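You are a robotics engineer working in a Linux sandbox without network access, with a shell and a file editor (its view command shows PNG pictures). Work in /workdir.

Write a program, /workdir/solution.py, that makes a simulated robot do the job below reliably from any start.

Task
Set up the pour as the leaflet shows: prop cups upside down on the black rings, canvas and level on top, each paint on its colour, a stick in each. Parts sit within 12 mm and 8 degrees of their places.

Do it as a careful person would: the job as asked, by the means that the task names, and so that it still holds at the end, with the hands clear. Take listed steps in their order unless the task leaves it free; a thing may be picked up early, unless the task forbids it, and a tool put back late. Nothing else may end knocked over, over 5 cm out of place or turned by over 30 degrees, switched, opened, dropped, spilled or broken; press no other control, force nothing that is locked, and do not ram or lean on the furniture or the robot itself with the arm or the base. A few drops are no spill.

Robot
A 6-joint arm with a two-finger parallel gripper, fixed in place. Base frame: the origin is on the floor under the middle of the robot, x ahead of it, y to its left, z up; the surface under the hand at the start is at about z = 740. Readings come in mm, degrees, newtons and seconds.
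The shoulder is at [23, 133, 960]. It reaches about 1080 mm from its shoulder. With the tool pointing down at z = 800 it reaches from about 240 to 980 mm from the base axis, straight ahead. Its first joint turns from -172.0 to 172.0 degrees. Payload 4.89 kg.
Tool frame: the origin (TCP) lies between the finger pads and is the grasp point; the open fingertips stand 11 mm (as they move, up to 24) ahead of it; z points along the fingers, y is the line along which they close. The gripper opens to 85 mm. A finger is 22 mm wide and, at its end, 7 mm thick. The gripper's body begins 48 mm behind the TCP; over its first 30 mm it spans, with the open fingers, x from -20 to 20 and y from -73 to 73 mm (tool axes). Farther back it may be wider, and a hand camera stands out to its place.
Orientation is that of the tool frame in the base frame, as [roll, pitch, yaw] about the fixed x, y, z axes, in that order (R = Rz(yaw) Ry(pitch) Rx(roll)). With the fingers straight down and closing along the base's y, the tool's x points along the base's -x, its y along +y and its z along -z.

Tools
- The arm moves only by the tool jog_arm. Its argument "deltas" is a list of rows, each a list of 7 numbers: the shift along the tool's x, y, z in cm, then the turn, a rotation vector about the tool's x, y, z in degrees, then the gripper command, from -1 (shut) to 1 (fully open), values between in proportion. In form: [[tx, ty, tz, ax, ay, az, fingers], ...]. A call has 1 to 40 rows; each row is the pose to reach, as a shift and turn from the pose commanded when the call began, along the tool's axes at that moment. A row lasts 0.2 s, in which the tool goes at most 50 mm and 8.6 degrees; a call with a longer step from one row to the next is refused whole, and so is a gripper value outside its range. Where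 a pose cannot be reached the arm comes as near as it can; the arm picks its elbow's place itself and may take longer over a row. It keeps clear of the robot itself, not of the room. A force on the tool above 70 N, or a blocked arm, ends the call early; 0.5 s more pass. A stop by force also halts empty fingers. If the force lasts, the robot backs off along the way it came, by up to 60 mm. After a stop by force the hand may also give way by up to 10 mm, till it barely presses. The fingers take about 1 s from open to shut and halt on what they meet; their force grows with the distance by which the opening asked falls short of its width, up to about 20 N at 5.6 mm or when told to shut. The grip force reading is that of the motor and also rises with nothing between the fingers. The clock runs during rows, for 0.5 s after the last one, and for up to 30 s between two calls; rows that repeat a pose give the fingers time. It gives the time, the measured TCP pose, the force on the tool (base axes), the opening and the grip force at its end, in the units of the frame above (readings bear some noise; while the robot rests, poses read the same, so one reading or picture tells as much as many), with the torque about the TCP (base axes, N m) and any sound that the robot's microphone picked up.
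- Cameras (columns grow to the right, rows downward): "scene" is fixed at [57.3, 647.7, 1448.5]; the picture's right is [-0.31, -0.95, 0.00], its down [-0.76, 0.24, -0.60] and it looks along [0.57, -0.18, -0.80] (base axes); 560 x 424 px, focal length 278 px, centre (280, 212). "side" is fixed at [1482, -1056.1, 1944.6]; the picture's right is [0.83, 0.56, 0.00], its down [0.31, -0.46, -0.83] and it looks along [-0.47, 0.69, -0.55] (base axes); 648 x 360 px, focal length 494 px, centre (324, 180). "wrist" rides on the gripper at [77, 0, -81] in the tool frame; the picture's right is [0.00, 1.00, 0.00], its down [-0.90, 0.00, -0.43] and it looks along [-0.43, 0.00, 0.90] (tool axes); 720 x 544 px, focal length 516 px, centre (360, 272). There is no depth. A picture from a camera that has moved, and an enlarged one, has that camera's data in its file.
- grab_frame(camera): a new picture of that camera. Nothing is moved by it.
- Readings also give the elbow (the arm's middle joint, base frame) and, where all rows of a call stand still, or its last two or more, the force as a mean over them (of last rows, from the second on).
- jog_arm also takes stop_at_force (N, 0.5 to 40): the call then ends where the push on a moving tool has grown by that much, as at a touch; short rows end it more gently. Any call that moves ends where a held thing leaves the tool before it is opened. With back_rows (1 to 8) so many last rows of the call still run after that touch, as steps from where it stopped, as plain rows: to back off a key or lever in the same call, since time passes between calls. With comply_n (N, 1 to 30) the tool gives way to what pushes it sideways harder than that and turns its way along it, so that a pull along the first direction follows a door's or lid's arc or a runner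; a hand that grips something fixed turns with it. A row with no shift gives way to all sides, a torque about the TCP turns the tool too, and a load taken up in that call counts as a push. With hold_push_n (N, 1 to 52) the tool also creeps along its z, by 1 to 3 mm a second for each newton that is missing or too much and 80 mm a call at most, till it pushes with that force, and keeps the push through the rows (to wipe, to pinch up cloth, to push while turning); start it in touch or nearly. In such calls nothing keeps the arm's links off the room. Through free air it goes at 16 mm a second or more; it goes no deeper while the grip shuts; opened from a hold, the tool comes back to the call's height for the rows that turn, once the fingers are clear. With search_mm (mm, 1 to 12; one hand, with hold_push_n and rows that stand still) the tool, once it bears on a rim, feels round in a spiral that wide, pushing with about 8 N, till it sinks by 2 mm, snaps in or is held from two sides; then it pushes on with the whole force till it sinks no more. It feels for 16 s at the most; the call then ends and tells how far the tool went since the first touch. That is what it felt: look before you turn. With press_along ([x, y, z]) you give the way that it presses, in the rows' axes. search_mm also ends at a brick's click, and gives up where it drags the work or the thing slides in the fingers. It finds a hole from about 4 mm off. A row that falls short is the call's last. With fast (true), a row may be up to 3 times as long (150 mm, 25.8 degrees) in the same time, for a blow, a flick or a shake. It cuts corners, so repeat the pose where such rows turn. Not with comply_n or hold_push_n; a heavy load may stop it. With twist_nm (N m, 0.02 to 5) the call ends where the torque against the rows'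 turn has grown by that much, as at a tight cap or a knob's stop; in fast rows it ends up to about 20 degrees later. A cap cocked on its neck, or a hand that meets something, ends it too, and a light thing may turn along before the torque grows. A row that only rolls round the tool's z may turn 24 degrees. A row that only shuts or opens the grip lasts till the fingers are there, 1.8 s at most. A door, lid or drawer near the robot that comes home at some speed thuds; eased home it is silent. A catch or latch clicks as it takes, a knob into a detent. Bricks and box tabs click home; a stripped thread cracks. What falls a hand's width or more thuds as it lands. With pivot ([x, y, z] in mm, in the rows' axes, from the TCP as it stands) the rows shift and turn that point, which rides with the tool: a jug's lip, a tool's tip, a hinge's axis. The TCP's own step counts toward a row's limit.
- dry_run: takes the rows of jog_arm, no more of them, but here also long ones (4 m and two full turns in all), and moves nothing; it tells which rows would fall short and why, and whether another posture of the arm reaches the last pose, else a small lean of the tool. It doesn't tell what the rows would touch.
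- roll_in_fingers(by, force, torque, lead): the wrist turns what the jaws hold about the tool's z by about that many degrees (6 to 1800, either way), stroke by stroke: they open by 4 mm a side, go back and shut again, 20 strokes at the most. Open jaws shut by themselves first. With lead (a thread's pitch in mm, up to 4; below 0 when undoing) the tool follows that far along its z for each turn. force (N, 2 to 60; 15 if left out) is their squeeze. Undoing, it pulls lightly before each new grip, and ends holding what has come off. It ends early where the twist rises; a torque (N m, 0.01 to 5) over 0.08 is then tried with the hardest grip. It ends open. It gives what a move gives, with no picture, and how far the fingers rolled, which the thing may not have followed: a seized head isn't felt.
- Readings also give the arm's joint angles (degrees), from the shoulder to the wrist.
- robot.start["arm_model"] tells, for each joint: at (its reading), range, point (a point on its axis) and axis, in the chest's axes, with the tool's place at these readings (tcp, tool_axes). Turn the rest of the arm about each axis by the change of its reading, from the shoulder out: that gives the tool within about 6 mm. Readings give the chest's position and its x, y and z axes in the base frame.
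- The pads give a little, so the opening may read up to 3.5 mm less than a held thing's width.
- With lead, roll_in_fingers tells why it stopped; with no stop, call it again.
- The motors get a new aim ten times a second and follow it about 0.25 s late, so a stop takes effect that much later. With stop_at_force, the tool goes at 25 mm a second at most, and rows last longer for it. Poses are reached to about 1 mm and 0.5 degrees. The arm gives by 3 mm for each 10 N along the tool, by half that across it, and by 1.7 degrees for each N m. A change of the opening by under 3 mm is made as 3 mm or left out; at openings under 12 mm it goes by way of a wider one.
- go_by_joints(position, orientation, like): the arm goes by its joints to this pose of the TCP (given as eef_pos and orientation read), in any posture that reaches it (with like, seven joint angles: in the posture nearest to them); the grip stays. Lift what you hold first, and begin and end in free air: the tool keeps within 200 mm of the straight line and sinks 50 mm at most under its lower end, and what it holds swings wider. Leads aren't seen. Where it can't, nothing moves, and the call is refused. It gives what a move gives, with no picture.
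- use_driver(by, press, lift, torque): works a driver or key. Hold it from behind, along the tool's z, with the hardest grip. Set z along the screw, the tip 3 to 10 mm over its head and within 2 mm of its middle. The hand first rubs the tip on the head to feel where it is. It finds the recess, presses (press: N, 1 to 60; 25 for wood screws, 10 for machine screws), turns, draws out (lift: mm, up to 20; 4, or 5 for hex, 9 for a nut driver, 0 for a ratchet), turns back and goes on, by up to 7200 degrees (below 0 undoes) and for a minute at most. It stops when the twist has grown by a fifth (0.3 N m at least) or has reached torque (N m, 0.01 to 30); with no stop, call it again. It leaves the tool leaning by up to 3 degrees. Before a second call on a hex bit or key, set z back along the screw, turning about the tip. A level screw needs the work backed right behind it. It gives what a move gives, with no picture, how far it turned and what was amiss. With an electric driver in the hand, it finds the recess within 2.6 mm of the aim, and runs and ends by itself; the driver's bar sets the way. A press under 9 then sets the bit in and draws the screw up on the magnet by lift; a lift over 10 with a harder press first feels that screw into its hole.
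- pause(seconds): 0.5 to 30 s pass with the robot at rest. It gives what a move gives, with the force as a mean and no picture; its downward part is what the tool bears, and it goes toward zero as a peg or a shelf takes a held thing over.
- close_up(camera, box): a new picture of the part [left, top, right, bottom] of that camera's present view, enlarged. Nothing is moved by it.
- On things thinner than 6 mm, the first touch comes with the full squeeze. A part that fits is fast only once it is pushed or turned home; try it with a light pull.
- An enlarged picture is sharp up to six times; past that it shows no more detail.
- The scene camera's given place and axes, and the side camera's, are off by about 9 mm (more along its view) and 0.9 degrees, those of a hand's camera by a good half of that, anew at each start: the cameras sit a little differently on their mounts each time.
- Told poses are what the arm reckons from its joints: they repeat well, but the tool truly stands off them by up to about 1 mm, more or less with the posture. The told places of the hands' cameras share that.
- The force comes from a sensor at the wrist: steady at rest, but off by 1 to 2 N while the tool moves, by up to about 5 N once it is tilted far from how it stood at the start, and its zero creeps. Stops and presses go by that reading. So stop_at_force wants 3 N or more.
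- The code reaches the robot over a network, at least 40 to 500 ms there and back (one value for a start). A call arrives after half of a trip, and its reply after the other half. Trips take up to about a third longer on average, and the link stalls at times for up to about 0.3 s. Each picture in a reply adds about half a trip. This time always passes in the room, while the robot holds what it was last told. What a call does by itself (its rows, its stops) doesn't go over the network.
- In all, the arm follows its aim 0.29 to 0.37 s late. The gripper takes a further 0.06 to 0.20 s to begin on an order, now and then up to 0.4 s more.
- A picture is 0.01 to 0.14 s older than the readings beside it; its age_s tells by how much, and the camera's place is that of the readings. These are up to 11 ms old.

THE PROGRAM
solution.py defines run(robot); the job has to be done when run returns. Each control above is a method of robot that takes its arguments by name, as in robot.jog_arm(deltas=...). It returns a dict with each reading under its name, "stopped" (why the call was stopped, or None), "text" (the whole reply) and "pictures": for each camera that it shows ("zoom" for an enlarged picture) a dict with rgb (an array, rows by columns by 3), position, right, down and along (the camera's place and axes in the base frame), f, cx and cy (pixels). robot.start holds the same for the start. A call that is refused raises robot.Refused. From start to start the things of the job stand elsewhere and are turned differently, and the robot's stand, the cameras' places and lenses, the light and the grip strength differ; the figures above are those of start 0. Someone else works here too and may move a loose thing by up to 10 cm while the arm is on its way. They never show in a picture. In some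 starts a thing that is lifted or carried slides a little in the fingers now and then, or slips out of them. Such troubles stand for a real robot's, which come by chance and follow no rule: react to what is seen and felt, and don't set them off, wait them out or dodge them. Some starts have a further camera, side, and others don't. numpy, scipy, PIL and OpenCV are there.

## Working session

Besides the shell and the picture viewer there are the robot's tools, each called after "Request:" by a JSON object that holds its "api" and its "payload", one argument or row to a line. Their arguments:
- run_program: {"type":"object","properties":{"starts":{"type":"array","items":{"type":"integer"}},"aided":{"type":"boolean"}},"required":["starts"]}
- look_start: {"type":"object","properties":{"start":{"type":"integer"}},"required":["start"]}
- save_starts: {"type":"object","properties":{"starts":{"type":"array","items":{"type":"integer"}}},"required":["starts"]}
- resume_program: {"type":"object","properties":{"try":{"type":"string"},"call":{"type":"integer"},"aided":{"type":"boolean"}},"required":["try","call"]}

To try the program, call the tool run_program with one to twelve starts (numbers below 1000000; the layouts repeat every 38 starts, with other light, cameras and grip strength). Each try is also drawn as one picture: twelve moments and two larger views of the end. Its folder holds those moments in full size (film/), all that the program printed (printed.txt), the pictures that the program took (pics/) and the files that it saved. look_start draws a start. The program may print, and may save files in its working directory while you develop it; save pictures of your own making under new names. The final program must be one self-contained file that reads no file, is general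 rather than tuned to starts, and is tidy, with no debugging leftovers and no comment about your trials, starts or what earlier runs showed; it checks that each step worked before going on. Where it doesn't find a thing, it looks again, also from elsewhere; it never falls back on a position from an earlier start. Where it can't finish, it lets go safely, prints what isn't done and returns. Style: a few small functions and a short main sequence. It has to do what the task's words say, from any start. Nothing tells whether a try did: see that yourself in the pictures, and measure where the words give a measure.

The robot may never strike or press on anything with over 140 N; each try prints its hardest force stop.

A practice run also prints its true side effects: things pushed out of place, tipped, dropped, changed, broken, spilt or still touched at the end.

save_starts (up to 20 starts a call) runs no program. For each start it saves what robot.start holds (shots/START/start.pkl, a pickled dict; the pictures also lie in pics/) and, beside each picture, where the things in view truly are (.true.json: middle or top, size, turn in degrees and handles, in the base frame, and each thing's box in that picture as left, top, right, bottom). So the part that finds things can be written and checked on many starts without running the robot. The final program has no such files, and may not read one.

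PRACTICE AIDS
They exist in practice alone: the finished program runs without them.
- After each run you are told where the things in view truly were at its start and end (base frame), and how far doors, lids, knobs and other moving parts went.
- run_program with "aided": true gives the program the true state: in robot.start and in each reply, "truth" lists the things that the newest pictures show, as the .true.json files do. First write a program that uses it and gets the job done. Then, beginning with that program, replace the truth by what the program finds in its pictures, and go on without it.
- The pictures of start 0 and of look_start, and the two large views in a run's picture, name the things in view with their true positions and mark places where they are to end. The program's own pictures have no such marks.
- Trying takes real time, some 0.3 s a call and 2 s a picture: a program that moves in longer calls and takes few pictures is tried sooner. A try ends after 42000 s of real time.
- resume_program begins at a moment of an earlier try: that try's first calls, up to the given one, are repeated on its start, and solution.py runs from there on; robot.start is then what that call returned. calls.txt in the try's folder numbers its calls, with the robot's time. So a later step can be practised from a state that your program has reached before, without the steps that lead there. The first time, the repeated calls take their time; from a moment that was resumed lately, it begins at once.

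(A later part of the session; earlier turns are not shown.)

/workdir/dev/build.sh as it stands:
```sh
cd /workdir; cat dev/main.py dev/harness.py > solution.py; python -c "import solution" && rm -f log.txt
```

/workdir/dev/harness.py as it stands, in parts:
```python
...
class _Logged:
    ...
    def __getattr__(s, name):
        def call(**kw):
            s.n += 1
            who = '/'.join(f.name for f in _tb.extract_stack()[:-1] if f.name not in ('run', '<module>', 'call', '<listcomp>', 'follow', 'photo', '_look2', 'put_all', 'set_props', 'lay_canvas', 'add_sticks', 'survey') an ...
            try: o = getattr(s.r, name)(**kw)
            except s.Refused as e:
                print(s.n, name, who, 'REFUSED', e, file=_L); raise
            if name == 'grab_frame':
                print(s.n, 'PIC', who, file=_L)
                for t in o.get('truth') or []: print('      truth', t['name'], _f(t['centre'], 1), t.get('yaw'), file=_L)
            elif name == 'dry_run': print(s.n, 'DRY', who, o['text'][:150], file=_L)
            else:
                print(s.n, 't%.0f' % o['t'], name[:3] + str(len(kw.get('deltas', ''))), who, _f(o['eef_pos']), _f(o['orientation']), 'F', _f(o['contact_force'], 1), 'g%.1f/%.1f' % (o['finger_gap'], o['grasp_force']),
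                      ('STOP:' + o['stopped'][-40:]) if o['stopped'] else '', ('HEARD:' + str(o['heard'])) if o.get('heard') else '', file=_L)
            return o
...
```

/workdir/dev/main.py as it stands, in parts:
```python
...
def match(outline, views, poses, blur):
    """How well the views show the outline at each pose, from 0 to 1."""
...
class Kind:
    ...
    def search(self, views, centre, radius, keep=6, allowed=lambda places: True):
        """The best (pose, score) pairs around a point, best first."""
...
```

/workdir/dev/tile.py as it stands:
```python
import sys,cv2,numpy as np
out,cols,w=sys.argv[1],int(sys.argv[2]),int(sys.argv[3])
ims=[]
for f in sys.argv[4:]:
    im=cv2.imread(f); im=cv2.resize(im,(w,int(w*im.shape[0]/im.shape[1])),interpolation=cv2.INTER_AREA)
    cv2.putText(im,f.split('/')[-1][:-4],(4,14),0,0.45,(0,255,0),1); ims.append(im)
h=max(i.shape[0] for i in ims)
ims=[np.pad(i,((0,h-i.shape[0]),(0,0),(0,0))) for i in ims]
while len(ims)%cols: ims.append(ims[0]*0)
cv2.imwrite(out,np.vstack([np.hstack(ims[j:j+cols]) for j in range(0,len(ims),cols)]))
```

View /workdir/runs/023_start101/film.png

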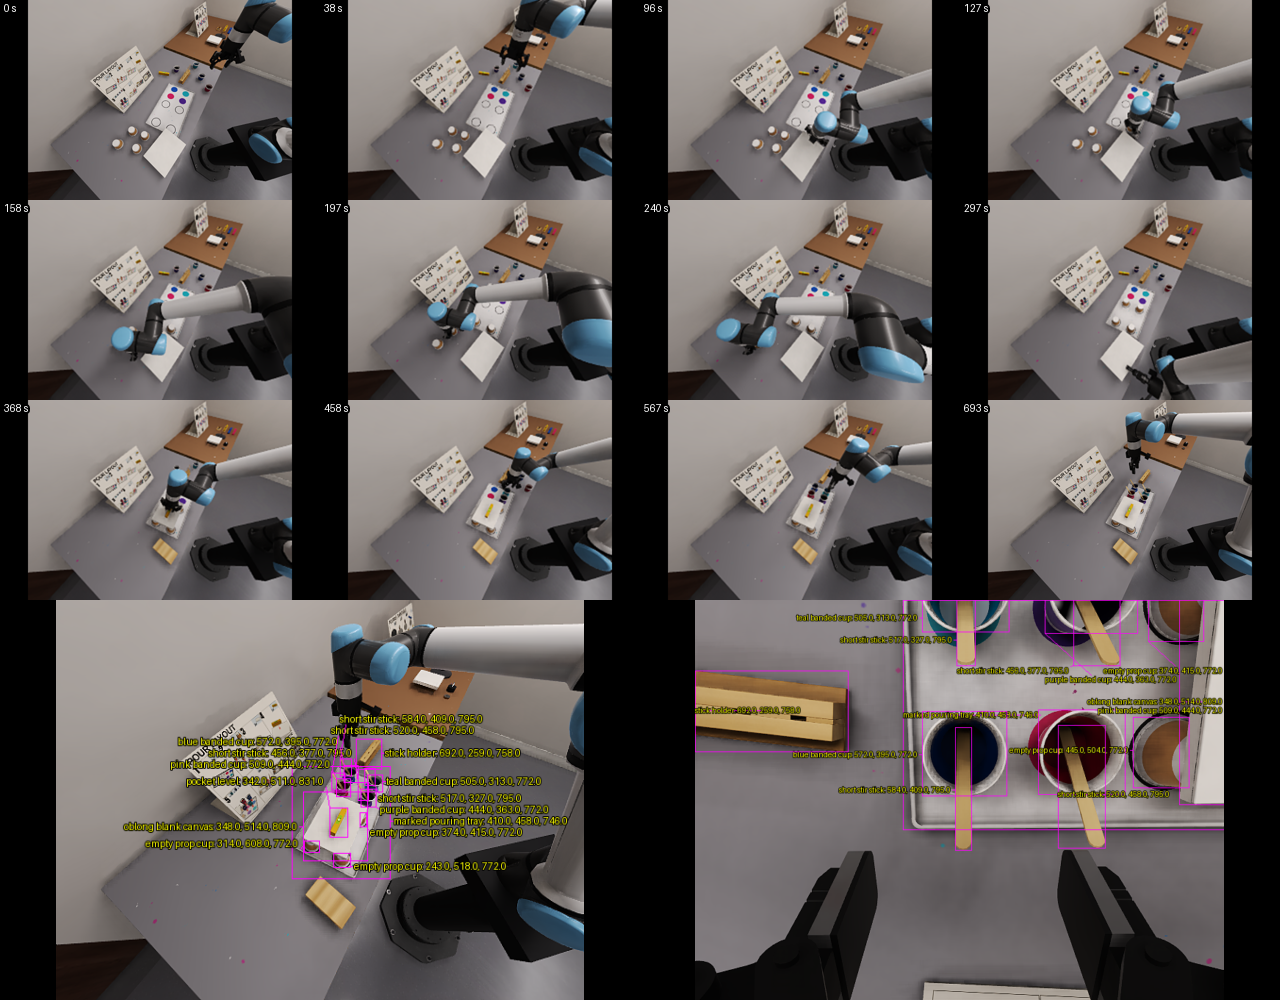

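```bash
cd /workdir && cut -c1-170 runs/023_start101/log.txt | grep -A52 "DRY" | grep -v "saw prop" | head -62; ls runs/023_start101 runs/023_start101/film; head -c 600 runs/023_start101/printed.txt
```

```text
109 DRY carry_canvas/plan_canvas_grip/can_follow would fall short: row 1, 2, 3, 4 (row 1: the arm would meet the robot's body; short by 59.0 mm and 2.0 degrees; another p
110 DRY carry_canvas/plan_canvas_grip/can_follow would fall short: row 1, 2 (row 1: the arm would meet the robot's body; short by 20.0 mm and 0.0 degrees; another posture
111 DRY carry_canvas/plan_canvas_grip/can_follow every row is in reach
112 t290 jog20 carry_canvas [11 566 824] [98 -1 138] F [1.4 -5.3 1.4] g84.6/0.1  
113 t293 jog7 carry_canvas [41 599 818] [98 -1 138] F [1.6 -6.1 0.7] g84.6/0.0  
114 t297 jog14 carry_canvas [28 586 809] [98 -1 138] F [1.3 -5.1 0.5] g20.3/0.1  
115 t298 jog2 carry_canvas/move [28 586 809] [98 -1 138] F [1.7 -4.4 0.6] g16.8/38.6  
116 t300 jog1 carry_canvas/grip [28 586 809] [98 -1 138] F [1.8 -4.4 0.6] g16.8/39.0  
117 t301 pau0 carry_canvas/grip [28 586 809] [98 -1 138] F [1.5 -4.5 0.6] g16.8/38.7  
118 t303 pau0 carry_canvas/grip [28 586 809] [98 -1 138] F [1.6 -4.8 0.6] g16.8/38.9  
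119 t305 jog6 carry_canvas/move [28 585 850] [98 -1 138] F [1.4 -5.5 -0.6] g16.8/38.4  
120 t309 jog15 carry_canvas/move [269 475 852] [95 -1 151] F [1.8 -4.7 0.0] g16.8/38.7  
121 t311 jog4 carry_canvas/move [270 474 829] [95 -1 151] F [2.2 -4.8 -0.1] g16.8/38.7  
122 t314 jog11 carry_canvas/move [270 475 821] [95 -1 151] F [1.9 -5.1 1.7] g16.8/39.2  
123 t318 jog12 carry_canvas [270 475 823] [95 -1 151] F [2.0 -4.7 -0.1] g61.2/0.1  
124 t320 jog6 carry_canvas/move [249 436 828] [95 -1 151] F [2.4 -4.4 0.8] g61.2/0.0  
125 t323 jog10 carry_canvas [324 473 1074] [99 -2 142] F [2.1 -4.4 0.4] g85.0/0.1  
126 t326 go_0 swing [75 512 1167] [107 0 -122] F [2.4 -0.9 0.0] g85.0/0.1  
127 t329 go_0 swing [297 427 1122] [-180 -0 -125] F [-0.7 -0.1 -0.2] g85.0/0.1  
128 t331 jog6 view_canvas/inspect/travel [300 455 1025] [180 0 -128] F [-0.7 0.0 0.0] g85.0/0.1  
129 PIC view_canvas/inspect/look
    saw canvas [348.2 513.6 800.0 322.3] d6.7 s0.44 
130 t340 jog31 put/hover/travel [768 441 829] [-180 0 -113] F [-0.4 0.3 -0.1] g60.5/0.1  
131 t341 jog2 put/hover/move [769 442 830] [-180 0 -113] F [-0.6 0.4 -0.3] g60.5/0.0  
132 PIC put/hover/look
    saw level [768.4 442.0 740.0 66.6] d0.2 s0.56 
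133 t344 jog2 put/take/move [768 442 830] [-180 0 -113] F [-0.7 0.4 -0.1] g32.4/0.1  
134 t347 jog7 put/take/move [768 442 778] [-180 0 -113] F [-0.3 0.9 -0.1] g32.4/0.0  
135 t349 jog1 put/take/grip [768 442 778] [180 -0 -113] F [0.2 0.2 0.2] g17.9/39.0  
136 t350 pau0 put/take/grip [768 442 778] [180 -0 -113] F [0.1 0.1 -0.2] g17.9/38.7  
137 t352 pau0 put/take/grip [768 442 778] [180 -0 -113] F [0.2 0.1 -0.2] g17.9/39.3  
138 t358 jog28 put/travel [342 508 868] [-180 -0 -38] F [-0.4 0.1 -0.5] g17.9/38.7  
139 t360 jog2 put/move [343 509 869] [-180 -0 -39] F [-1.1 -0.2 -1.3] g17.9/38.7  
140 t363 jog11 put/move [343 510 856] [-180 -0 -39] F [-0.7 0.4 0.5] g17.9/39.1 STOP:row's line, as far along as the tool got 
141 t365 jog1 put/let_go/grip [343 510 856] [-180 -0 -38] F [-0.6 0.3 0.0] g31.6/0.0  
142 t366 pau0 put/let_go/grip [343 510 856] [-180 -0 -38] F [-0.8 0.5 0.1] g31.6/0.1  
143 t368 pau0 put/let_go/grip [343 510 856] [-180 -0 -38] F [-0.8 0.4 0.0] g31.6/0.1  
144 t370 jog4 put/let_go/move [343 510 896] [-180 -0 -38] F [-0.1 0.2 -0.6] g31.6/0.1  
145 t372 jog5 put/hover/travel [342 510 895] [-180 -0 -38] F [-0.1 0.2 -0.5] g59.7/0.2  
146 t373 jog2 put/hover/move [343 509 895] [-180 -0 -38] F [-1.2 -0.4 -0.6] g59.7/0.0  
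147 PIC put/hover/look
    saw level [342.4 509.0 817.0 321.6] d0.6 s0.55 
148 t381 jog26 inspect/travel [300 456 1072] [-180 -0 -129] F [-0.5 0.3 -0.4] g85.0/0.1  
149 PIC inspect/look
    saw level [341.8 510.0 817.0 320.7] d1.2 s0.62 
150 t390 jog32 put/hover/travel [784 316 829] [180 -0 -158] F [-0.6 -0.5 0.4] g68.2/0.0  
151 t391 jog2 put/hover/move [784 316 830] [180 -0 -158] F [-0.4 -0.2 -0.4] g68.2/0.1  
152 PIC put/hover/look
    saw paint cup [784.6 315.4 740.0 0.0] d0.3 s0.54 
153 t393 jog2 put/take/move [785 315 830] [180 -0 -159] F [-0.6 -0.3 -0.3] g68.2/0.0  
154 t396 jog5 put/take/move [785 315 790] [180 -0 -159] F [-0.4 0.7 0.0] g68.2/0.0  
155 t398 jog1 put/take/grip [785 315 791] [180 -0 -159] F [-0.3 0.7 2.4] g49.5/3.2  
156 t399 pau0 put/take/grip [785 315 791] [180 -0 -159] F [-0.2 0.6 2.6] g49.5/3.7  
157 t401 pau0 put/take/grip [785 315 791] [180 -0 -159] F [-0.2 0.8 2.4] g49.5/4.1  
158 t407 jog24 put/travel [443 363 815] [-180 -0 -144] F [-0.6 0.2 -0.7] g49.5/3.1  
runs/023_start101:
calls.txt
film
film.png
log.txt
pics
printed.txt
solution.py

runs/023_start101/film:
00_0s.png
01_38s.png
02_96s.png
03_127s.png
04_158s.png
05_197s.png
06_240s.png
07_297s.png
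08_368s.png
09_458s.png
10_567s.png
11_693s.png
The pour is set up.
```

```bash
cd /workdir && cat > dev/sum.py <<'E'
import sys,re,glob
for d in sorted(glob.glob('/workdir/runs/%s*'%sys.argv[1]),key=lambda d:int(d.split('start')[1])):
    L=open(d+'/log.txt').read().split('\n'); out=[]; n=0
    pr=open(d+'/printed.txt').read().strip()
    takes=sum('take/grip' in l and 'jog' in l for l in L)
    low=[]
    for l in L:
        m=re.match(r'(\d+) ',l)
        if m: n=int(m.group(1))
        if 'HEARD' in l: out.append('%d %s %s'%(n,l.split()[3],l.split('HEARD:')[1]))
        elif 'JUMP' in l: out.append('%d'%n+' '.join(re.sub(r'\[.*\]','',l).split()[1:-1]).join((' ','')))
        elif 'REFUSED' in l: out.append(l[:150])
        elif 'PIC' in l and 'seek' in l: out.append('%d seek'%n)
        elif 'STOP' in l and not (re.search(r' (put/move|stand_stick|carry_canvas/move|put/set_down\S*) ',l) and "row's line" in l) and 'grip' not in l.split()[3]: out.append('%d STOP %s %s'%(n,l.split()[3],re.search(r'g[\d.]+/[\d.]+',l).group(0)))
        m=re.search(r'saw (\w+).* s([\d.]+)',l)
        if m and float(m.group(2))<.38: low.append('%d:%s%s'%(n,m.group(1)[:3],m.group(2)[1:]))
    print(d.split('/')[-1],'n',n,'takes',takes,'' if pr=='The pour is set up.' else pr[-200:],'|','; '.join(out[:14]),('| low '+' '.join(low[:6])) if low else '')
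E
python dev/sum.py 023; sed -i "s/('STOP:' + o\['stopped'\]\[-40:\])/('STOP:' + o['stopped'][:70] + (\" row's line\" if \"row's line\" in o['stopped'] else ''))/" dev/harness.py; bash dev/build.sh
```

```text
023_start100 n 315 takes 13  | 125 canvas d13.2 s0.46 
023_start101 n 296 takes 13  | 91 STOP put/travel g44.9/1.6 
```

Request:
{"api": "run_program", "payload": {
  "starts": [102,103,104,105,106,107,108,109,110,111,112,113]
}}

```text
start 102: the program ran to its end; ended at 590 s after 299 calls; force stops 0; side effects: none; picture: runs/024_start102/film.png
truly, at the start (base frame, mm): marked pouring tray middle [443.0, 352.0, 746.0], turned -44.0 degrees; empty prop cup middle [436.0, 642.0, 768.0], turned -27.0 degrees; empty prop cup middle [240.0, 702.0, 768.0], turned -51.0 degrees; empty prop cup middle [400.0, 734.0, 768.0], turned -23.0 degrees; empty prop cup middle [287.0, 805.0, 768.0], turned -68.0 degrees; oblong blank canvas middle [138.0, 606.0, 788.0], turned -51.0 degrees; pocket level middle [591.0, 522.0, 754.0], turned 105.0 degrees; pink banded cup middle [685.0, -32.0, 768.0], turned -120.0 degrees; short stir stick middle [685.0, 221.0, 803.0], turned -34.0 degrees; blue banded cup middle [595.0, 63.0, 768.0], turned -176.0 degrees; short stir stick middle [718.0, 199.0, 803.0], turned -34.0 degrees; purple banded cup middle [691.0, 382.0, 768.0], turned -113.0 degrees; short stir stick middle [749.0, 179.0, 803.0], turned 146.0 degrees; teal banded cup middle [875.0, 90.0, 768.0], turned -159.0 degrees; short stir stick middle [782.0, 156.0, 803.0], turned 146.0 degrees; canvas rest block middle [138.0, 606.0, 760.0], turned -51.0 degrees
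truly, at the end (base frame, mm): marked pouring tray middle [443.0, 352.0, 746.0], turned -44.0 degrees; empty prop cup middle [360.0, 509.0, 772.0], turned -30.0 degrees; empty prop cup middle [282.0, 426.0, 772.0], turned -65.0 degrees; empty prop cup middle [402.0, 312.0, 772.0], turned -38.0 degrees; empty prop cup middle [480.0, 394.0, 772.0], turned -82.0 degrees; oblong blank canvas middle [385.0, 412.0, 809.0], turned -43.0 degrees; pocket level middle [383.0, 410.0, 831.0], turned 136.0 degrees; pink banded cup middle [540.0, 332.0, 772.0], turned -91.0 degrees; short stir stick middle [481.0, 268.0, 795.0], turned 46.0 degrees; blue banded cup middle [599.0, 276.0, 772.0], turned 170.0 degrees; short stir stick middle [539.0, 215.0, 794.0], turned 45.0 degrees; purple banded cup middle [468.0, 255.0, 772.0], turned -113.0 degrees; short stir stick middle [552.0, 345.0, 794.0], turned 45.0 degrees; teal banded cup middle [526.0, 201.0, 772.0], turned -175.0 degrees; short stir stick middle [611.0, 290.0, 795.0], turned 47.0 degrees; stick holder middle [736.0, 187.0, 758.0], turned -34.0 degrees
The pour is set up.

start 103: the program ran to its end; ended at 722 s after 316 calls; force stops 0; side effects: none; picture: runs/024_start103/film.png
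truly, at the start (base frame, mm): marked pouring tray middle [552.0, 418.0, 746.0], turned -40.0 degrees; empty prop cup middle [409.0, 653.0, 768.0], turned -56.0 degrees; empty prop cup middle [338.0, 742.0, 768.0], turned -42.0 degrees; empty prop cup middle [479.0, 747.0, 768.0], turned -72.0 degrees; empty prop cup middle [583.0, 802.0, 768.0], turned -39.0 degrees; oblong blank canvas middle [278.0, 579.0, 788.0], turned -58.0 degrees; pocket level middle [574.0, 696.0, 754.0], turned -42.0 degrees; pink banded cup middle [740.0, 62.0, 768.0], turned 164.0 degrees; short stir stick middle [911.0, 306.0, 803.0], turned -70.0 degrees; blue banded cup middle [677.0, 160.0, 768.0], turned -59.0 degrees; short stir stick middle [924.0, 269.0, 803.0], turned -70.0 degrees; purple banded cup middle [855.0, 32.0, 768.0], turned 7.0 degrees; short stir stick middle [937.0, 234.0, 803.0], turned 110.0 degrees; teal banded cup middle [783.0, 235.0, 768.0], turned -69.0 degrees; short stir stick middle [950.0, 197.0, 803.0], turned 110.0 degrees
truly, at the end (base frame, mm): marked pouring tray middle [552.0, 418.0, 746.0], turned -40.0 degrees; empty prop cup middle [387.0, 482.0, 772.0], turned -41.0 degrees; empty prop cup middle [459.0, 570.0, 772.0], turned -56.0 degrees; empty prop cup middle [513.0, 375.0, 772.0], turned -102.0 degrees; empty prop cup middle [587.0, 463.0, 772.0], turned -54.0 degrees; oblong blank canvas middle [488.0, 473.0, 809.0], turned -40.0 degrees; pocket level middle [488.0, 473.0, 831.0], turned 140.0 degrees; pink banded cup middle [651.0, 403.0, 772.0], turned 179.0 degrees; short stir stick middle [595.0, 338.0, 795.0], turned 52.0 degrees; blue banded cup middle [712.0, 353.0, 772.0], turned -73.0 degrees; short stir stick middle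 [657.0, 287.0, 795.0], turned 48.0 degrees; purple banded cup middle [584.0, 324.0, 772.0], turned 35.0 degrees; short stir stick middle [663.0, 416.0, 795.0], turned 49.0 degrees; teal banded cup middle [645.0, 274.0, 772.0], turned -85.0 degrees; short stir stick middle [723.0, 367.0, 795.0], turned 50.0 degrees; stick holder middle [931.0, 249.0, 758.0], turned -70.0 degrees
The pour is set up.

start 104: the program ran to its end; ended at 643 s after 296 calls; force stops 0; side effects: none; picture: runs/024_start104/film.png
truly, at the start (base frame, mm): marked pouring tray middle [564.0, 409.0, 746.0], turned 137.0 degrees; empty prop cup middle [406.0, 671.0, 768.0], turned -39.0 degrees; empty prop cup middle [318.0, 718.0, 768.0], turned -42.0 degrees; empty prop cup middle [607.0, 768.0, 768.0], turned -20.0 degrees; empty prop cup middle [455.0, 783.0, 768.0], turned -80.0 degrees; oblong blank canvas middle [271.0, 565.0, 788.0], turned -49.0 degrees; pocket level middle [752.0, 492.0, 754.0], turned -51.0 degrees; pink banded cup middle [811.0, 109.0, 768.0], turned -14.0 degrees; short stir stick middle [852.0, 311.0, 803.0], turned -43.0 degrees; blue banded cup middle [724.0, 149.0, 768.0], turned 121.0 degrees; short stir stick middle [881.0, 283.0, 803.0], turned -43.0 degrees; purple banded cup middle [897.0, 59.0, 768.0], turned 148.0 degrees; teal banded cup middle [978.0, 126.0, 768.0], turned 26.0 degrees; stick holder middle [894.0, 271.0, 758.0], turned -43.0 degrees
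truly, at the end (base frame, mm): marked pouring tray middle [564.0, 409.0, 746.0], turned 137.0 degrees; empty prop cup middle [526.0, 366.0, 772.0], turned -55.0 degrees; empty prop cup middle [603.0, 449.0, 772.0], turned -71.0 degrees; empty prop cup middle [725.0, 336.0, 772.0], turned -35.0 degrees; empty prop cup middle [647.0, 253.0, 772.0], turned -96.0 degrees; oblong blank canvas middle [631.0, 353.0, 809.0], turned -42.0 degrees; pocket level middle [625.0, 350.0, 831.0], turned -43.0 degrees; pink banded cup middle [467.0, 429.0, 772.0], turned 1.0 degrees; short stir stick middle [525.0, 492.0, 795.0], turned -133.0 degrees; blue banded cup middle [407.0, 483.0, 772.0], turned 106.0 degrees; short stir stick middle [467.0, 545.0, 794.0], turned -132.0 degrees; purple banded cup middle [537.0, 505.0, 772.0], turned 178.0 degrees; short stir stick middle [453.0, 417.0, 794.0], turned -135.0 degrees; teal banded cup middle [479.0, 558.0, 772.0], turned 10.0 degrees; short stir stick middle [393.0, 471.0, 794.0], turned -134.0 degrees; canvas rest block middle [271.0, 565.0, 760.0], turned -49.0 degrees
The pour is set up.

start 105: the program ran to its end; ended at 668 s after 293 calls; force stops 0; side effects: none; picture: runs/024_start105/film.png
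truly, at the start (base frame, mm): marked pouring tray middle [438.0, 445.0, 746.0], turned -36.0 degrees; empty prop cup middle [311.0, 704.0, 768.0], turned -49.0 degrees; empty prop cup middle [221.0, 790.0, 768.0], turned -37.0 degrees; empty prop cup middle [378.0, 770.0, 768.0], turned -51.0 degrees; empty prop cup middle [265.0, 858.0, 768.0], turned -62.0 degrees; oblong blank canvas middle [187.0, 612.0, 788.0], turned -33.0 degrees; pocket level middle [870.0, 359.0, 754.0], turned 4.0 degrees; pink banded cup middle [681.0, 39.0, 768.0], turned 134.0 degrees; short stir stick middle [669.0, 278.0, 803.0], turned -50.0 degrees; blue banded cup middle [642.0, 123.0, 768.0], turned -96.0 degrees; short stir stick middle [695.0, 247.0, 803.0], turned -50.0 degrees; purple banded cup middle [772.0, 293.0, 768.0], turned 63.0 degrees; short stir stick middle [719.0, 219.0, 803.0], turned 130.0 degrees; teal banded cup middle [790.0, 36.0, 768.0], turned -35.0 degrees; short stir stick middle [745.0, 189.0, 803.0], turned 130.0 degrees; stick holder middle [707.0, 233.0, 758.0], turned -50.0 degrees
truly, at the end (base frame, mm): marked pouring tray middle [438.0, 445.0, 746.0], turned -36.0 degrees; empty prop cup middle [269.0, 498.0, 772.0], turned -4.0 degrees; empty prop cup middle [336.0, 590.0, 772.0], turned -23.0 degrees; empty prop cup middle [403.0, 401.0, 772.0], turned -67.0 degrees; empty prop cup middle [470.0, 492.0, 772.0], turned -75.0 degrees; oblong blank canvas middle [373.0, 498.0, 809.0], turned -35.0 degrees; pocket level middle [371.0, 495.0, 831.0], turned -36.0 degrees; pink banded cup middle [538.0, 437.0, 772.0], turned 150.0 degrees; short stir stick middle [486.0, 368.0, 795.0], turned 54.0 degrees; blue banded cup middle [602.0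, 391.0, 772.0], turned -112.0 degrees; short stir stick middle [552.0, 321.0, 794.0], turned 54.0 degrees; purple banded cup middle [476.0, 353.0, 772.0], turned 78.0 degrees; short stir stick middle [548.0, 453.0, 794.0], turned 55.0 degrees; teal banded cup middle [541.0, 307.0, 772.0], turned -35.0 degrees; short stir stick middle [613.0, 406.0, 795.0], turned 53.0 degrees; stick holder middle [710.0, 230.0, 758.0], turned -50.0 degrees
The pour is set up.

start 106: the program ran to its end; ended at 719 s after 300 calls; force stops 0; side effects: none; picture: runs/024_start106/film.png
truly, at the start (base frame, mm): marked pouring tray middle [494.0, 327.0, 746.0], turned -46.0 degrees; empty prop cup middle [514.0, 594.0, 768.0], turned -41.0 degrees; empty prop cup middle [303.0, 635.0, 768.0], turned -55.0 degrees; empty prop cup middle [485.0, 682.0, 768.0], turned -68.0 degrees; empty prop cup middle [228.0, 705.0, 768.0], turned -32.0 degrees; oblong blank canvas middle [181.0, 565.0, 788.0], turned -48.0 degrees; pocket level middle [656.0, 445.0, 754.0], turned 116.0 degrees; pink banded cup middle [904.0, 66.0, 768.0], turned 0.0 degrees; short stir stick middle [679.0, 113.0, 803.0], turned -6.0 degrees; blue banded cup middle [611.0, 38.0, 768.0], turned 112.0 degrees; short stir stick middle [719.0, 108.0, 803.0], turned -6.0 degrees; purple banded cup middle [832.0, -71.0, 768.0], turned -156.0 degrees; short stir stick middle [756.0, 104.0, 803.0], turned 174.0 degrees; teal banded cup middle [787.0, 339.0, 768.0], turned -38.0 degrees; short stir stick middle [796.0, 100.0, 803.0], turned 174.0 degrees; stick holder middle [738.0, 106.0, 758.0], turned -6.0 degrees
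truly, at the end (base frame, mm): marked pouring tray middle [494.0, 327.0, 746.0], turned -46.0 degrees; empty prop cup middle [451.0, 289.0, 772.0], turned -58.0 degrees; empty prop cup middle [336.0, 409.0, 772.0], turned -51.0 degrees; empty prop cup middle [533.0, 368.0, 772.0], turned -68.0 degrees; empty prop cup middle [418.0, 488.0, 772.0], turned -31.0 degrees; oblong blank canvas middle [439.0, 390.0, 809.0], turned -45.0 degrees; pocket level middle [434.0, 388.0, 831.0], turned -46.0 degrees; pink banded cup middle [590.0, 303.0, 772.0], turned 14.0 degrees; short stir stick middle [528.0, 243.0, 795.0], turned 44.0 degrees; blue banded cup middle [646.0, 244.0, 772.0], turned 98.0 degrees; short stir stick middle [583.0, 186.0, 794.0], turned 46.0 degrees; purple banded cup middle [515.0, 230.0, 772.0], turned -125.0 degrees; short stir stick middle [602.0, 317.0, 794.0], turned 46.0 degrees; teal banded cup middle [571.0, 172.0, 772.0], turned -67.0 degrees; short stir stick middle [659.0, 257.0, 795.0], turned 44.0 degrees; stick holder middle [731.0, 107.0, 758.0], turned -6.0 degrees
The pour is set up.

start 107: the program ran to its end; ended at 751 s after 317 calls; force stops 0; side effects: none; picture: runs/024_start107/film.png
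truly, at the start (base frame, mm): marked pouring tray middle [483.0, 556.0, 746.0], turned -55.0 degrees; empty prop cup middle [290.0, 765.0, 768.0], turned -47.0 degrees; empty prop cup middle [203.0, 851.0, 768.0], turned -43.0 degrees; empty prop cup middle [337.0, 822.0, 768.0], turned -47.0 degrees; empty prop cup middle [282.0, 921.0, 768.0], turned -23.0 degrees; oblong blank canvas middle [181.0, 678.0, 788.0], turned -40.0 degrees; pocket level middle [815.0, 540.0, 754.0], turned 113.0 degrees; pink banded cup middle [678.0, 286.0, 768.0], turned -58.0 degrees; short stir stick middle [717.0, 395.0, 803.0], turned -50.0 degrees; blue banded cup middle [592.0, 220.0, 768.0], turned 51.0 degrees; short stir stick middle [742.0, 364.0, 803.0], turned -50.0 degrees; purple banded cup middle [709.0, 141.0, 768.0], turned -85.0 degrees; short stir stick middle [766.0, 336.0, 803.0], turned 130.0 degrees; teal banded cup middle [915.0, 447.0, 768.0], turned -123.0 degrees; short stir stick middle [792.0, 305.0, 803.0], turned 130.0 degrees; canvas rest block middle [181.0, 678.0, 760.0], turned -40.0 degrees
truly, at the end (base frame, mm): marked pouring tray middle [483.0, 556.0, 746.0], turned -55.0 degrees; empty prop cup middle [339.0, 659.0, 772.0], turned -91.0 degrees; empty prop cup middle [432.0, 724.0, 772.0], turned -57.0 degrees; empty prop cup middle [435.0, 522.0, 772.0], turned -30.0 degrees; empty prop cup middle [528.0, 589.0, 772.0], turned -38.0 degrees; oblong blank canvas middle [435.0, 626.0, 809.0], turned -55.0 degrees; pocket level middle [435.0, 624.0, 831.0], turned 126.0 degrees; pink banded cup middle [575.0, 515.0, 772.0], turned -43.0 degrees; short stir stick middle [506.0, 463.0, 794.0], turned 31.0 degrees; blue banded cup middle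 [621.0, 450.0, 772.0], turned 109.0 degrees; short stir stick middle [551.0, 400.0, 794.0], turned 38.0 degrees; purple banded cup middle [490.0, 455.0, 772.0], turned -39.0 degrees; short stir stick middle [590.0, 525.0, 795.0], turned 34.0 degrees; teal banded cup middle [537.0, 389.0, 772.0], turned -77.0 degrees; short stir stick middle [636.0, 461.0, 795.0], turned 35.0 degrees; stick holder middle [754.0, 350.0, 758.0], turned -50.0 degrees
The pour is set up.

start 108: the program ran to its end; ended at 630 s after 303 calls; force stops 0; side effects: none; picture: runs/024_start108/film.png
truly, at the start (base frame, mm): marked pouring tray middle [399.0, 459.0, 746.0], turned -45.0 degrees; empty prop cup middle [263.0, 755.0, 768.0], turned -51.0 degrees; empty prop cup middle [158.0, 808.0, 768.0], turned -44.0 degrees; empty prop cup middle [399.0, 744.0, 768.0], turned -22.0 degrees; empty prop cup middle [348.0, 846.0, 768.0], turned -55.0 degrees; oblong blank canvas middle [119.0, 658.0, 788.0], turned -52.0 degrees; pocket level middle [538.0, 627.0, 754.0], turned -165.0 degrees; pink banded cup middle [835.0, 272.0, 768.0], turned 170.0 degrees; short stir stick middle [665.0, 234.0, 803.0], turned -48.0 degrees; blue banded cup middle [606.0, 294.0, 768.0], turned -124.0 degrees; short stir stick middle [692.0, 205.0, 803.0], turned -48.0 degrees; purple banded cup middle [667.0, 517.0, 768.0], turned -76.0 degrees; short stir stick middle [716.0, 177.0, 803.0], turned 132.0 degrees; teal banded cup middle [787.0, 393.0, 768.0], turned -93.0 degrees; short stir stick middle [743.0, 148.0, 803.0], turned 132.0 degrees; canvas rest block middle [119.0, 658.0, 760.0], turned -52.0 degrees
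truly, at the end (base frame, mm): marked pouring tray middle [399.0, 459.0, 746.0], turned -45.0 degrees; empty prop cup middle [240.0, 538.0, 772.0], turned -50.0 degrees; empty prop cup middle [321.0, 619.0, 772.0], turned -43.0 degrees; empty prop cup middle [356.0, 421.0, 772.0], turned -21.0 degrees; empty prop cup middle [437.0, 501.0, 772.0], turned -55.0 degrees; oblong blank canvas middle [344.0, 522.0, 809.0], turned -45.0 degrees; pocket level middle [339.0, 522.0, 831.0], turned -45.0 degrees; pink banded cup middle [496.0, 435.0, 772.0], turned -176.0 degrees; short stir stick middle [434.0, 375.0, 795.0], turned 45.0 degrees; blue banded cup middle [552.0, 378.0, 772.0], turned -138.0 degrees; short stir stick middle [490.0, 318.0, 794.0], turned 43.0 degrees; purple banded cup middle [421.0, 362.0, 772.0], turned -77.0 degrees; short stir stick middle [508.0, 448.0, 795.0], turned 46.0 degrees; teal banded cup middle [477.0, 305.0, 772.0], turned -124.0 degrees; short stir stick middle [565.0, 391.0, 795.0], turned 44.0 degrees; stick holder middle [708.0, 187.0, 758.0], turned -48.0 degrees
The pour is set up.

start 109: the program ran to its end; ended at 641 s after 295 calls; force stops 0; side effects: none; picture: runs/024_start109/film.png
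truly, at the start (base frame, mm): marked pouring tray middle [565.0, 571.0, 746.0], turned -44.0 degrees; empty prop cup middle [373.0, 759.0, 768.0], turned -42.0 degrees; empty prop cup middle [318.0, 818.0, 768.0], turned -75.0 degrees; empty prop cup middle [466.0, 865.0, 768.0], turned -56.0 degrees; empty prop cup middle [416.0, 953.0, 768.0], turned -62.0 degrees; oblong blank canvas middle [234.0, 701.0, 788.0], turned -45.0 degrees; pocket level middle [857.0, 455.0, 754.0], turned -44.0 degrees; pink banded cup middle [791.0, 94.0, 768.0], turned 131.0 degrees; short stir stick middle [829.0, 386.0, 803.0], turned -59.0 degrees; blue banded cup middle [692.0, 123.0, 768.0], turned -164.0 degrees; short stir stick middle [850.0, 351.0, 803.0], turned -59.0 degrees; purple banded cup middle [721.0, 318.0, 768.0], turned 33.0 degrees; short stir stick middle [869.0, 320.0, 803.0], turned 121.0 degrees; teal banded cup middle [618.0, 256.0, 768.0], turned 111.0 degrees; short stir stick middle [890.0, 286.0, 803.0], turned 121.0 degrees; canvas rest block middle [234.0, 701.0, 760.0], turned -45.0 degrees
truly, at the end (base frame, mm): marked pouring tray middle [565.0, 571.0, 746.0], turned -44.0 degrees; empty prop cup middle [405.0, 646.0, 772.0], turned -86.0 degrees; empty prop cup middle [485.0, 728.0, 772.0], turned -90.0 degrees; empty prop cup middle [525.0, 530.0, 772.0], turned -71.0 degrees; empty prop cup middle [604.0, 612.0, 772.0], turned -79.0 degrees; oblong blank canvas middle [509.0, 633.0, 809.0], turned -43.0 degrees; pocket level middle [504.0, 628.0, 831.0], turned 136.0 degrees; pink banded cup middle [663.0, 548.0, 772.0], turned 161.0 degrees; short stir stick middle [603.0, 487.0, 795.0], turned 46.0 degrees; blue banded cup middle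 [721.0, 492.0, 772.0], turned -179.0 degrees; short stir stick middle [662.0, 430.0, 794.0], turned 45.0 degrees; purple banded cup middle [591.0, 474.0, 772.0], turned 47.0 degrees; short stir stick middle [675.0, 562.0, 795.0], turned 47.0 degrees; teal banded cup middle [649.0, 417.0, 772.0], turned 82.0 degrees; short stir stick middle [733.0, 506.0, 795.0], turned 48.0 degrees; stick holder middle [861.0, 334.0, 758.0], turned -59.0 degrees
The pour is set up.

start 110: the program ran to its end; ended at 720 s after 316 calls; force stops 0; side effects: none; picture: runs/024_start110/film.png
truly, at the start (base frame, mm): marked pouring tray middle [485.0, 518.0, 746.0], turned -46.0 degrees; empty prop cup middle [512.0, 791.0, 768.0], turned -46.0 degrees; empty prop cup middle [281.0, 870.0, 768.0], turned -52.0 degrees; empty prop cup middle [588.0, 820.0, 768.0], turned -44.0 degrees; empty prop cup middle [413.0, 826.0, 768.0], turned -44.0 degrees; oblong blank canvas middle [235.0, 681.0, 788.0], turned -67.0 degrees; pocket level middle [643.0, 629.0, 754.0], turned -149.0 degrees; pink banded cup middle [645.0, 248.0, 768.0], turned -67.0 degrees; blue banded cup middle [874.0, 463.0, 768.0], turned 140.0 degrees; purple banded cup middle [881.0, 345.0, 768.0], turned -63.0 degrees; teal banded cup middle [747.0, 116.0, 768.0], turned -167.0 degrees; canvas rest block middle [235.0, 681.0, 760.0], turned -67.0 degrees
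truly, at the end (base frame, mm): marked pouring tray middle [485.0, 518.0, 746.0], turned -46.0 degrees; empty prop cup middle [442.0, 481.0, 772.0], turned -44.0 degrees; empty prop cup middle [326.0, 600.0, 772.0], turned -7.0 degrees; empty prop cup middle [524.0, 560.0, 772.0], turned -44.0 degrees; empty prop cup middle [408.0, 678.0, 772.0], turned -60.0 degrees; oblong blank canvas middle [428.0, 580.0, 809.0], turned -47.0 degrees; pocket level middle [424.0, 582.0, 831.0], turned -46.0 degrees; pink banded cup middle [581.0, 493.0, 772.0], turned -52.0 degrees; short stir stick middle [519.0, 434.0, 795.0], turned 44.0 degrees; blue banded cup middle [637.0, 435.0, 772.0], turned 109.0 degrees; short stir stick middle [575.0, 376.0, 795.0], turned 41.0 degrees; purple banded cup middle [506.0, 421.0, 772.0], turned -47.0 degrees; short stir stick middle [592.0, 506.0, 795.0], turned 48.0 degrees; teal banded cup middle [561.0, 364.0, 772.0], turned 179.0 degrees; short stir stick middle [648.0, 449.0, 795.0], turned 48.0 degrees; stick holder middle [727.0, 311.0, 758.0], turned -47.0 degrees
The pour is set up.

start 111: the program ran to its end; ended at 664 s after 293 calls; force stops 0; side effects: none; picture: runs/024_start111/film.png
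truly, at the start (base frame, mm): marked pouring tray middle [558.0, 368.0, 746.0], turned -44.0 degrees; empty prop cup middle [577.0, 631.0, 768.0], turned -32.0 degrees; empty prop cup middle [397.0, 657.0, 768.0], turned -28.0 degrees; empty prop cup middle [520.0, 723.0, 768.0], turned -49.0 degrees; empty prop cup middle [537.0, 818.0, 768.0], turned -24.0 degrees; oblong blank canvas middle [282.0, 581.0, 788.0], turned -49.0 degrees; pocket level middle [806.0, 374.0, 754.0], turned -69.0 degrees; pink banded cup middle [1008.0, 45.0, 768.0], turned 40.0 degrees; short stir stick middle [875.0, 209.0, 803.0], turned -42.0 degrees; blue banded cup middle [926.0, -20.0, 768.0], turned 139.0 degrees; short stir stick middle [905.0, 183.0, 803.0], turned -42.0 degrees; purple banded cup middle [1067.0, 214.0, 768.0], turned -174.0 degrees; short stir stick middle [933.0, 158.0, 803.0], turned 138.0 degrees; teal banded cup middle [783.0, 107.0, 768.0], turned 98.0 degrees; short stir stick middle [962.0, 131.0, 803.0], turned 138.0 degrees; stick holder middle [919.0, 170.0, 758.0], turned -42.0 degrees
truly, at the end (base frame, mm): marked pouring tray middle [558.0, 368.0, 746.0], turned -44.0 degrees; empty prop cup middle [476.0, 525.0, 772.0], turned -32.0 degrees; empty prop cup middle [397.0, 444.0, 772.0], turned -28.0 degrees; empty prop cup middle [517.0, 328.0, 772.0], turned -49.0 degrees; empty prop cup middle [597.0, 411.0, 772.0], turned -24.0 degrees; oblong blank canvas middle [502.0, 431.0, 809.0], turned -44.0 degrees; pocket level middle [496.0, 426.0, 831.0], turned 136.0 degrees; pink banded cup middle [654.0, 345.0, 772.0], turned 26.0 degrees; short stir stick middle [596.0, 285.0, 795.0], turned 45.0 degrees; blue banded cup middle [713.0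, 290.0, 772.0], turned 139.0 degrees; short stir stick middle [654.0, 228.0, 794.0], turned 44.0 degrees; purple banded cup middle [583.0, 272.0, 772.0], turned -115.0 degrees; short stir stick middle [665.0, 359.0, 795.0], turned 48.0 degrees; teal banded cup middle [641.0, 216.0, 772.0], turned 83.0 degrees; short stir stick middle [724.0, 304.0, 794.0], turned 49.0 degrees; leaflet middle [896.0, 514.0, 873.0], turned -48.0 degrees
The pour is set up.

start 112: the program ran to its end; ended at 639 s after 296 calls; force stops 0; side effects: none; picture: runs/024_start112/film.png
truly, at the start (base frame, mm): marked pouring tray middle [475.0, 484.0, 746.0], turned -40.0 degrees; empty prop cup middle [340.0, 747.0, 768.0], turned -40.0 degrees; empty prop cup middle [237.0, 821.0, 768.0], turned -35.0 degrees; empty prop cup middle [481.0, 856.0, 768.0], turned -56.0 degrees; empty prop cup middle [433.0, 933.0, 768.0], turned -40.0 degrees; oblong blank canvas middle [168.0, 687.0, 788.0], turned -33.0 degrees; pocket level middle [486.0, 730.0, 754.0], turned 150.0 degrees; pink banded cup middle [764.0, 130.0, 768.0], turned 105.0 degrees; short stir stick middle [745.0, 341.0, 803.0], turned -42.0 degrees; blue banded cup middle [693.0, 279.0, 768.0], turned -88.0 degrees; short stir stick middle [775.0, 315.0, 803.0], turned -42.0 degrees; purple banded cup middle [933.0, 203.0, 768.0], turned -17.0 degrees; short stir stick middle [803.0, 290.0, 803.0], turned 138.0 degrees; teal banded cup middle [919.0, 380.0, 768.0], turned -167.0 degrees; short stir stick middle [833.0, 264.0, 803.0], turned 138.0 degrees; canvas rest block middle [168.0, 687.0, 760.0], turned -33.0 degrees
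truly, at the end (base frame, mm): marked pouring tray middle [475.0, 484.0, 746.0], turned -40.0 degrees; empty prop cup middle [310.0, 547.0, 772.0], turned -39.0 degrees; empty prop cup middle [383.0, 635.0, 772.0], turned -36.0 degrees; empty prop cup middle [437.0, 440.0, 772.0], turned -72.0 degrees; empty prop cup middle [510.0, 528.0, 772.0], turned -55.0 degrees; oblong blank canvas middle [414.0, 543.0, 809.0], turned -39.0 degrees; pocket level middle [412.0, 537.0, 831.0], turned -40.0 degrees; pink banded cup middle [574.0, 468.0, 772.0], turned 122.0 degrees; short stir stick middle [519.0, 402.0, 795.0], turned 52.0 degrees; blue banded cup middle [635.0, 418.0, 772.0], turned -102.0 degrees; short stir stick middle [580.0, 351.0, 794.0], turned 52.0 degrees; purple banded cup middle [507.0, 388.0, 772.0], turned 14.0 degrees; short stir stick middle [584.0, 483.0, 795.0], turned 53.0 degrees; teal banded cup middle [568.0, 337.0, 772.0], turned 163.0 degrees; short stir stick middle [647.0, 431.0, 795.0], turned 50.0 degrees; stick holder middle [790.0, 302.0, 758.0], turned -42.0 degrees
The pour is set up.

start 113: the program ran to its end; ended at 167 s after 62 calls; force stops 0; side effects: none; picture: runs/024_start113/film.png
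truly, at the start (base frame, mm): marked pouring tray middle [491.0, 446.0, 746.0], turned -44.0 degrees; empty prop cup middle [308.0, 662.0, 768.0], turned -53.0 degrees; empty prop cup middle [254.0, 740.0, 768.0], turned -26.0 degrees; empty prop cup middle [384.0, 740.0, 768.0], turned -51.0 degrees; empty prop cup middle [350.0, 839.0, 768.0], turned -35.0 degrees; oblong blank canvas middle [186.0, 587.0, 788.0], turned -39.0 degrees; pocket level middle [728.0, 239.0, 754.0], turned -51.0 degrees; pink banded cup middle [518.0, 164.0, 768.0], turned 134.0 degrees; short stir stick middle [777.0, 292.0, 803.0], turned -49.0 degrees; blue banded cup middle [849.0, 438.0, 768.0], turned -48.0 degrees; short stir stick middle [803.0, 262.0, 803.0], turned -49.0 degrees; purple banded cup middle [942.0, 119.0, 768.0], turned -76.0 degrees; short stir stick middle [827.0, 234.0, 803.0], turned 131.0 degrees; teal banded cup middle [784.0, 28.0, 768.0], turned -66.0 degrees; short stir stick middle [854.0, 204.0, 803.0], turned 131.0 degrees
truly, at the end (base frame, mm): marked pouring tray middle [491.0, 446.0, 746.0], turned -44.0 degrees; empty prop cup middle [349.0, 571.0, 777.0], turned -64.0 degrees; empty prop cup middle [254.0, 740.0, 768.0], turned -26.0 degrees; empty prop cup middle [384.0, 740.0, 768.0], turned -51.0 degrees; empty prop cup middle [350.0, 839.0, 768.0], turned -35.0 degrees; oblong blank canvas middle [169.0, 601.0, 788.0], turned -38.0 degrees; pocket level middle [728.0, 239.0, 754.0], turned -51.0 degrees; pink banded cup middle [518.0, 164.0, 768.0], turned 134.0 degrees; short stir stick middle [777.0, 292.0, 803.0], turned -49.0 degrees; blue banded cup middle [849.0, 438.0, 768.0], turned -48.0 degrees; short stir stick middle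 [803.0, 262.0, 803.0], turned -49.0 degrees; purple banded cup middle [942.0, 119.0, 768.0], turned -76.0 degrees; short stir stick middle [827.0, 234.0, 803.0], turned 131.0 degrees; teal banded cup middle [784.0, 28.0, 768.0], turned -66.0 degrees; short stir stick middle [854.0, 204.0, 803.0], turned 131.0 degrees
Not done: the prop cup cannot be found standing as it should
```

```bash
cd /workdir; python dev/sum.py 024
```

```text
024_start102 n 299 takes 13  |  
024_start103 n 316 takes 13  | 56 STOP put/move g45.4/1.1 
024_start104 n 296 takes 13  | 73 STOP put/travel g45.1/1.7 
024_start105 n 293 takes 13  |  
024_start106 n 300 takes 13  | 30 prop cup d75.5 s0.62; 77 STOP put/move g44.9/2.2; 227 stick holder d8.5 s0.39; 230 stick holder d9.6 s0.50 
024_start107 n 317 takes 13  | 66 prop cup d95.5 s0.64; 128 canvas d8.2 s0.50 
024_start108 n 303 takes 13  |  | low 20:pro.33 27:pro.35
024_start109 n 295 takes 13  | 91 STOP put/travel g45.2/1.6 
024_start110 n 316 takes 13  |  
024_start111 n 293 takes 13  |  
024_start112 n 296 takes 13  |  
024_start113 n 62 takes 1 Not done: the prop cup cannot be found standing as it should | 36 STOP put/travel g44.5/0.0; 45 seek; 47 seek; 49 seek; 51 seek; 53 seek; 55 seek; 57 seek; 59 seek; 61 seek 
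```

```bash
cd /workdir; sed -n '/^30 /,/^47 /p' runs/024_start113/log.txt | cut -c1-220; ls runs/024_start113/pics | head -40
```

```text
30 PIC put/hover/look
    saw prop cup [307.2 659.9 740.0 0.0] d1.3 s0.57 
31 t105 jog2 put/take/move [307 660 831] [-180 0 -119] F [-0.4 0.2 0.9] g68.2/0.1  
32 t108 jog7 put/take/move [308 660 779] [-180 -0 -119] F [-0.8 0.6 0.9] g68.2/0.1  
33 t110 jog1 put/take/grip [308 660 779] [-180 0 -119] F [-0.7 0.8 1.9] g45.2/1.9  
34 t111 pau0 put/take/grip [308 660 779] [-180 0 -119] F [-0.7 0.7 2.0] g45.2/1.7  
35 t112 pau0 put/take/grip [308 660 779] [-180 0 -119] F [-0.6 0.8 2.0] g45.2/1.8  
36 t115 jog12 put/travel [338 541 805] [180 0 -119] F [-0.7 0.5 0.6] g44.5/0.0 STOP:stopped in row 10: the held thing left the tool; the commanded pose is 
37 t116 jog1 put/let_go/grip [338 541 805] [180 0 -119] F [-0.6 0.2 0.6] g68.2/0.1  
38 t118 pau0 put/let_go/grip [338 541 805] [180 0 -119] F [-0.5 0.4 0.8] g68.2/0.0  
39 t119 pau0 put/let_go/grip [338 541 805] [180 0 -119] F [-0.4 0.1 0.6] g68.2/0.0  
40 t121 jog4 put/let_go/move [338 540 844] [180 0 -119] F [-0.3 0.1 0.7] g68.2/0.1  
41 t123 jog5 put/hover/travel [338 540 831] [180 0 -119] F [-0.7 -0.1 0.9] g68.2/0.0  
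42 t124 jog2 put/hover/move [338 541 830] [180 0 -119] F [-0.5 0.4 0.4] g68.2/0.0  
43 PIC put/hover/look
44 t127 jog8 put/hover/seek/inspect/travel [302 486 960] [180 0 -122] F [-0.7 -0.1 -0.4] g85.0/0.1  
45 PIC put/hover/seek/inspect/look
    saw prop cup [384.6 738.2 740.0 0.0] d1.1 s0.60 
46 t132 jog15 put/hover/seek/inspect/travel [359 448 1023] [-180 0 -77] F [-0.8 0.2 0.7] g85.0/0.1  
47 PIC put/hover/seek/inspect/look
000_scene.json
000_scene.png
000_side.json
000_side.png
000_wrist.json
000_wrist.png
003_wrist.json
003_wrist.png
006_wrist.json
006_wrist.png
008_wrist.json
008_wrist.png
011_wrist.json
011_wrist.png
013_wrist.json
013_wrist.png
016_wrist.json
016_wrist.png
019_wrist.json
019_wrist.png
023_wrist.json
023_wrist.png
026_wrist.json
026_wrist.png
036_wrist.json
036_wrist.png
040_wrist.json
040_wrist.png
056_wrist.json
056_wrist.png
058_wrist.json
058_wrist.png
061_wrist.json
061_wrist.png
063_wrist.json
063_wrist.png
066_wrist.json
066_wrist.png
068_wrist.json
068_wrist.png
```

View /workdir/runs/024_start113/film.png

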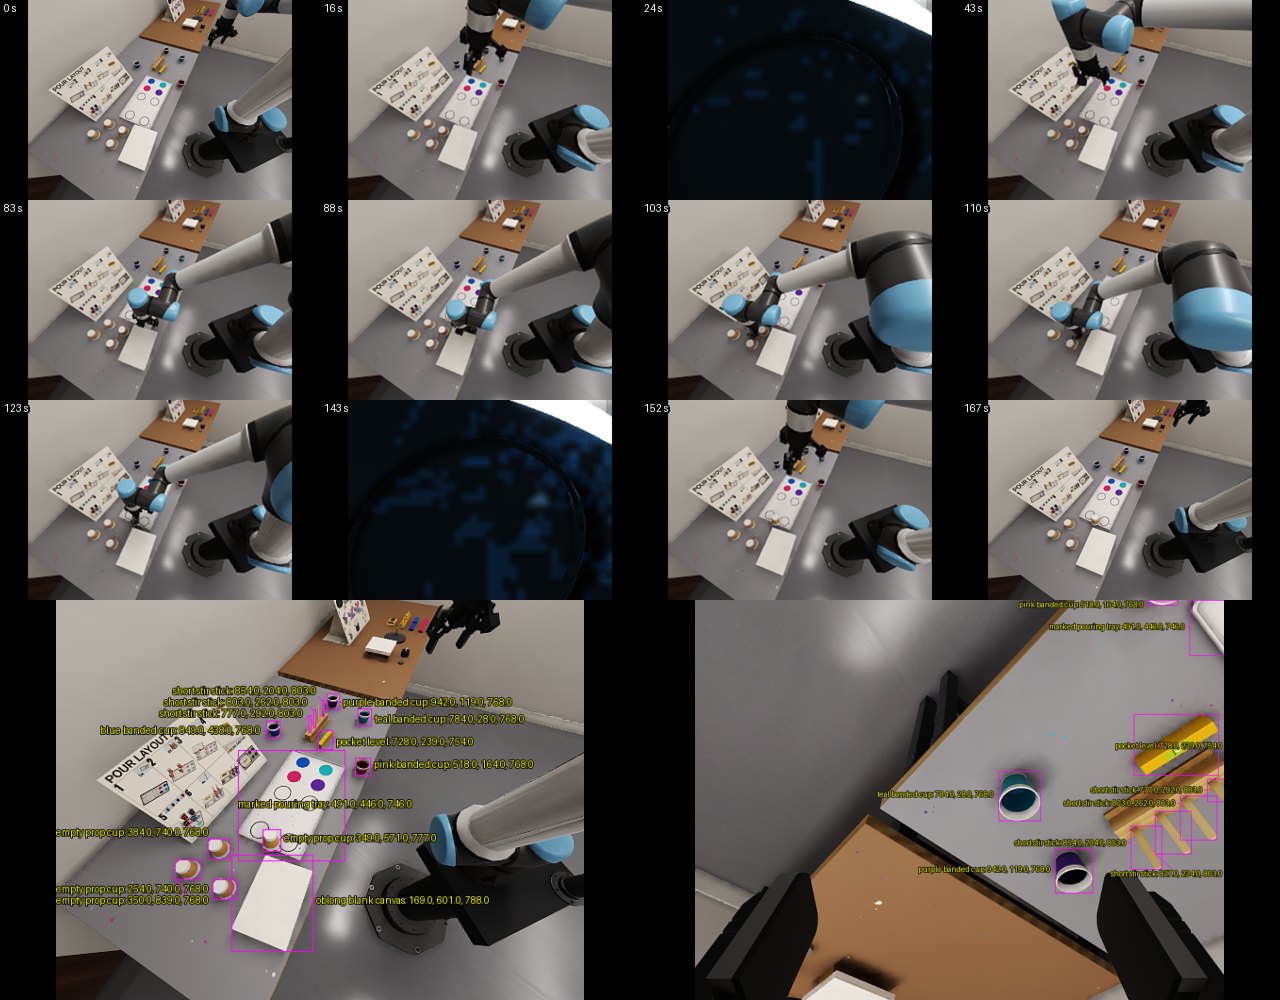

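```bash
cd /workdir/runs/024_start113/pics; python /workdir/dev/tile.py /tmp/t.png 2 640 056_wrist.png 058_wrist.png 061_wrist.png 063_wrist.png
```

```text
(no output)
```

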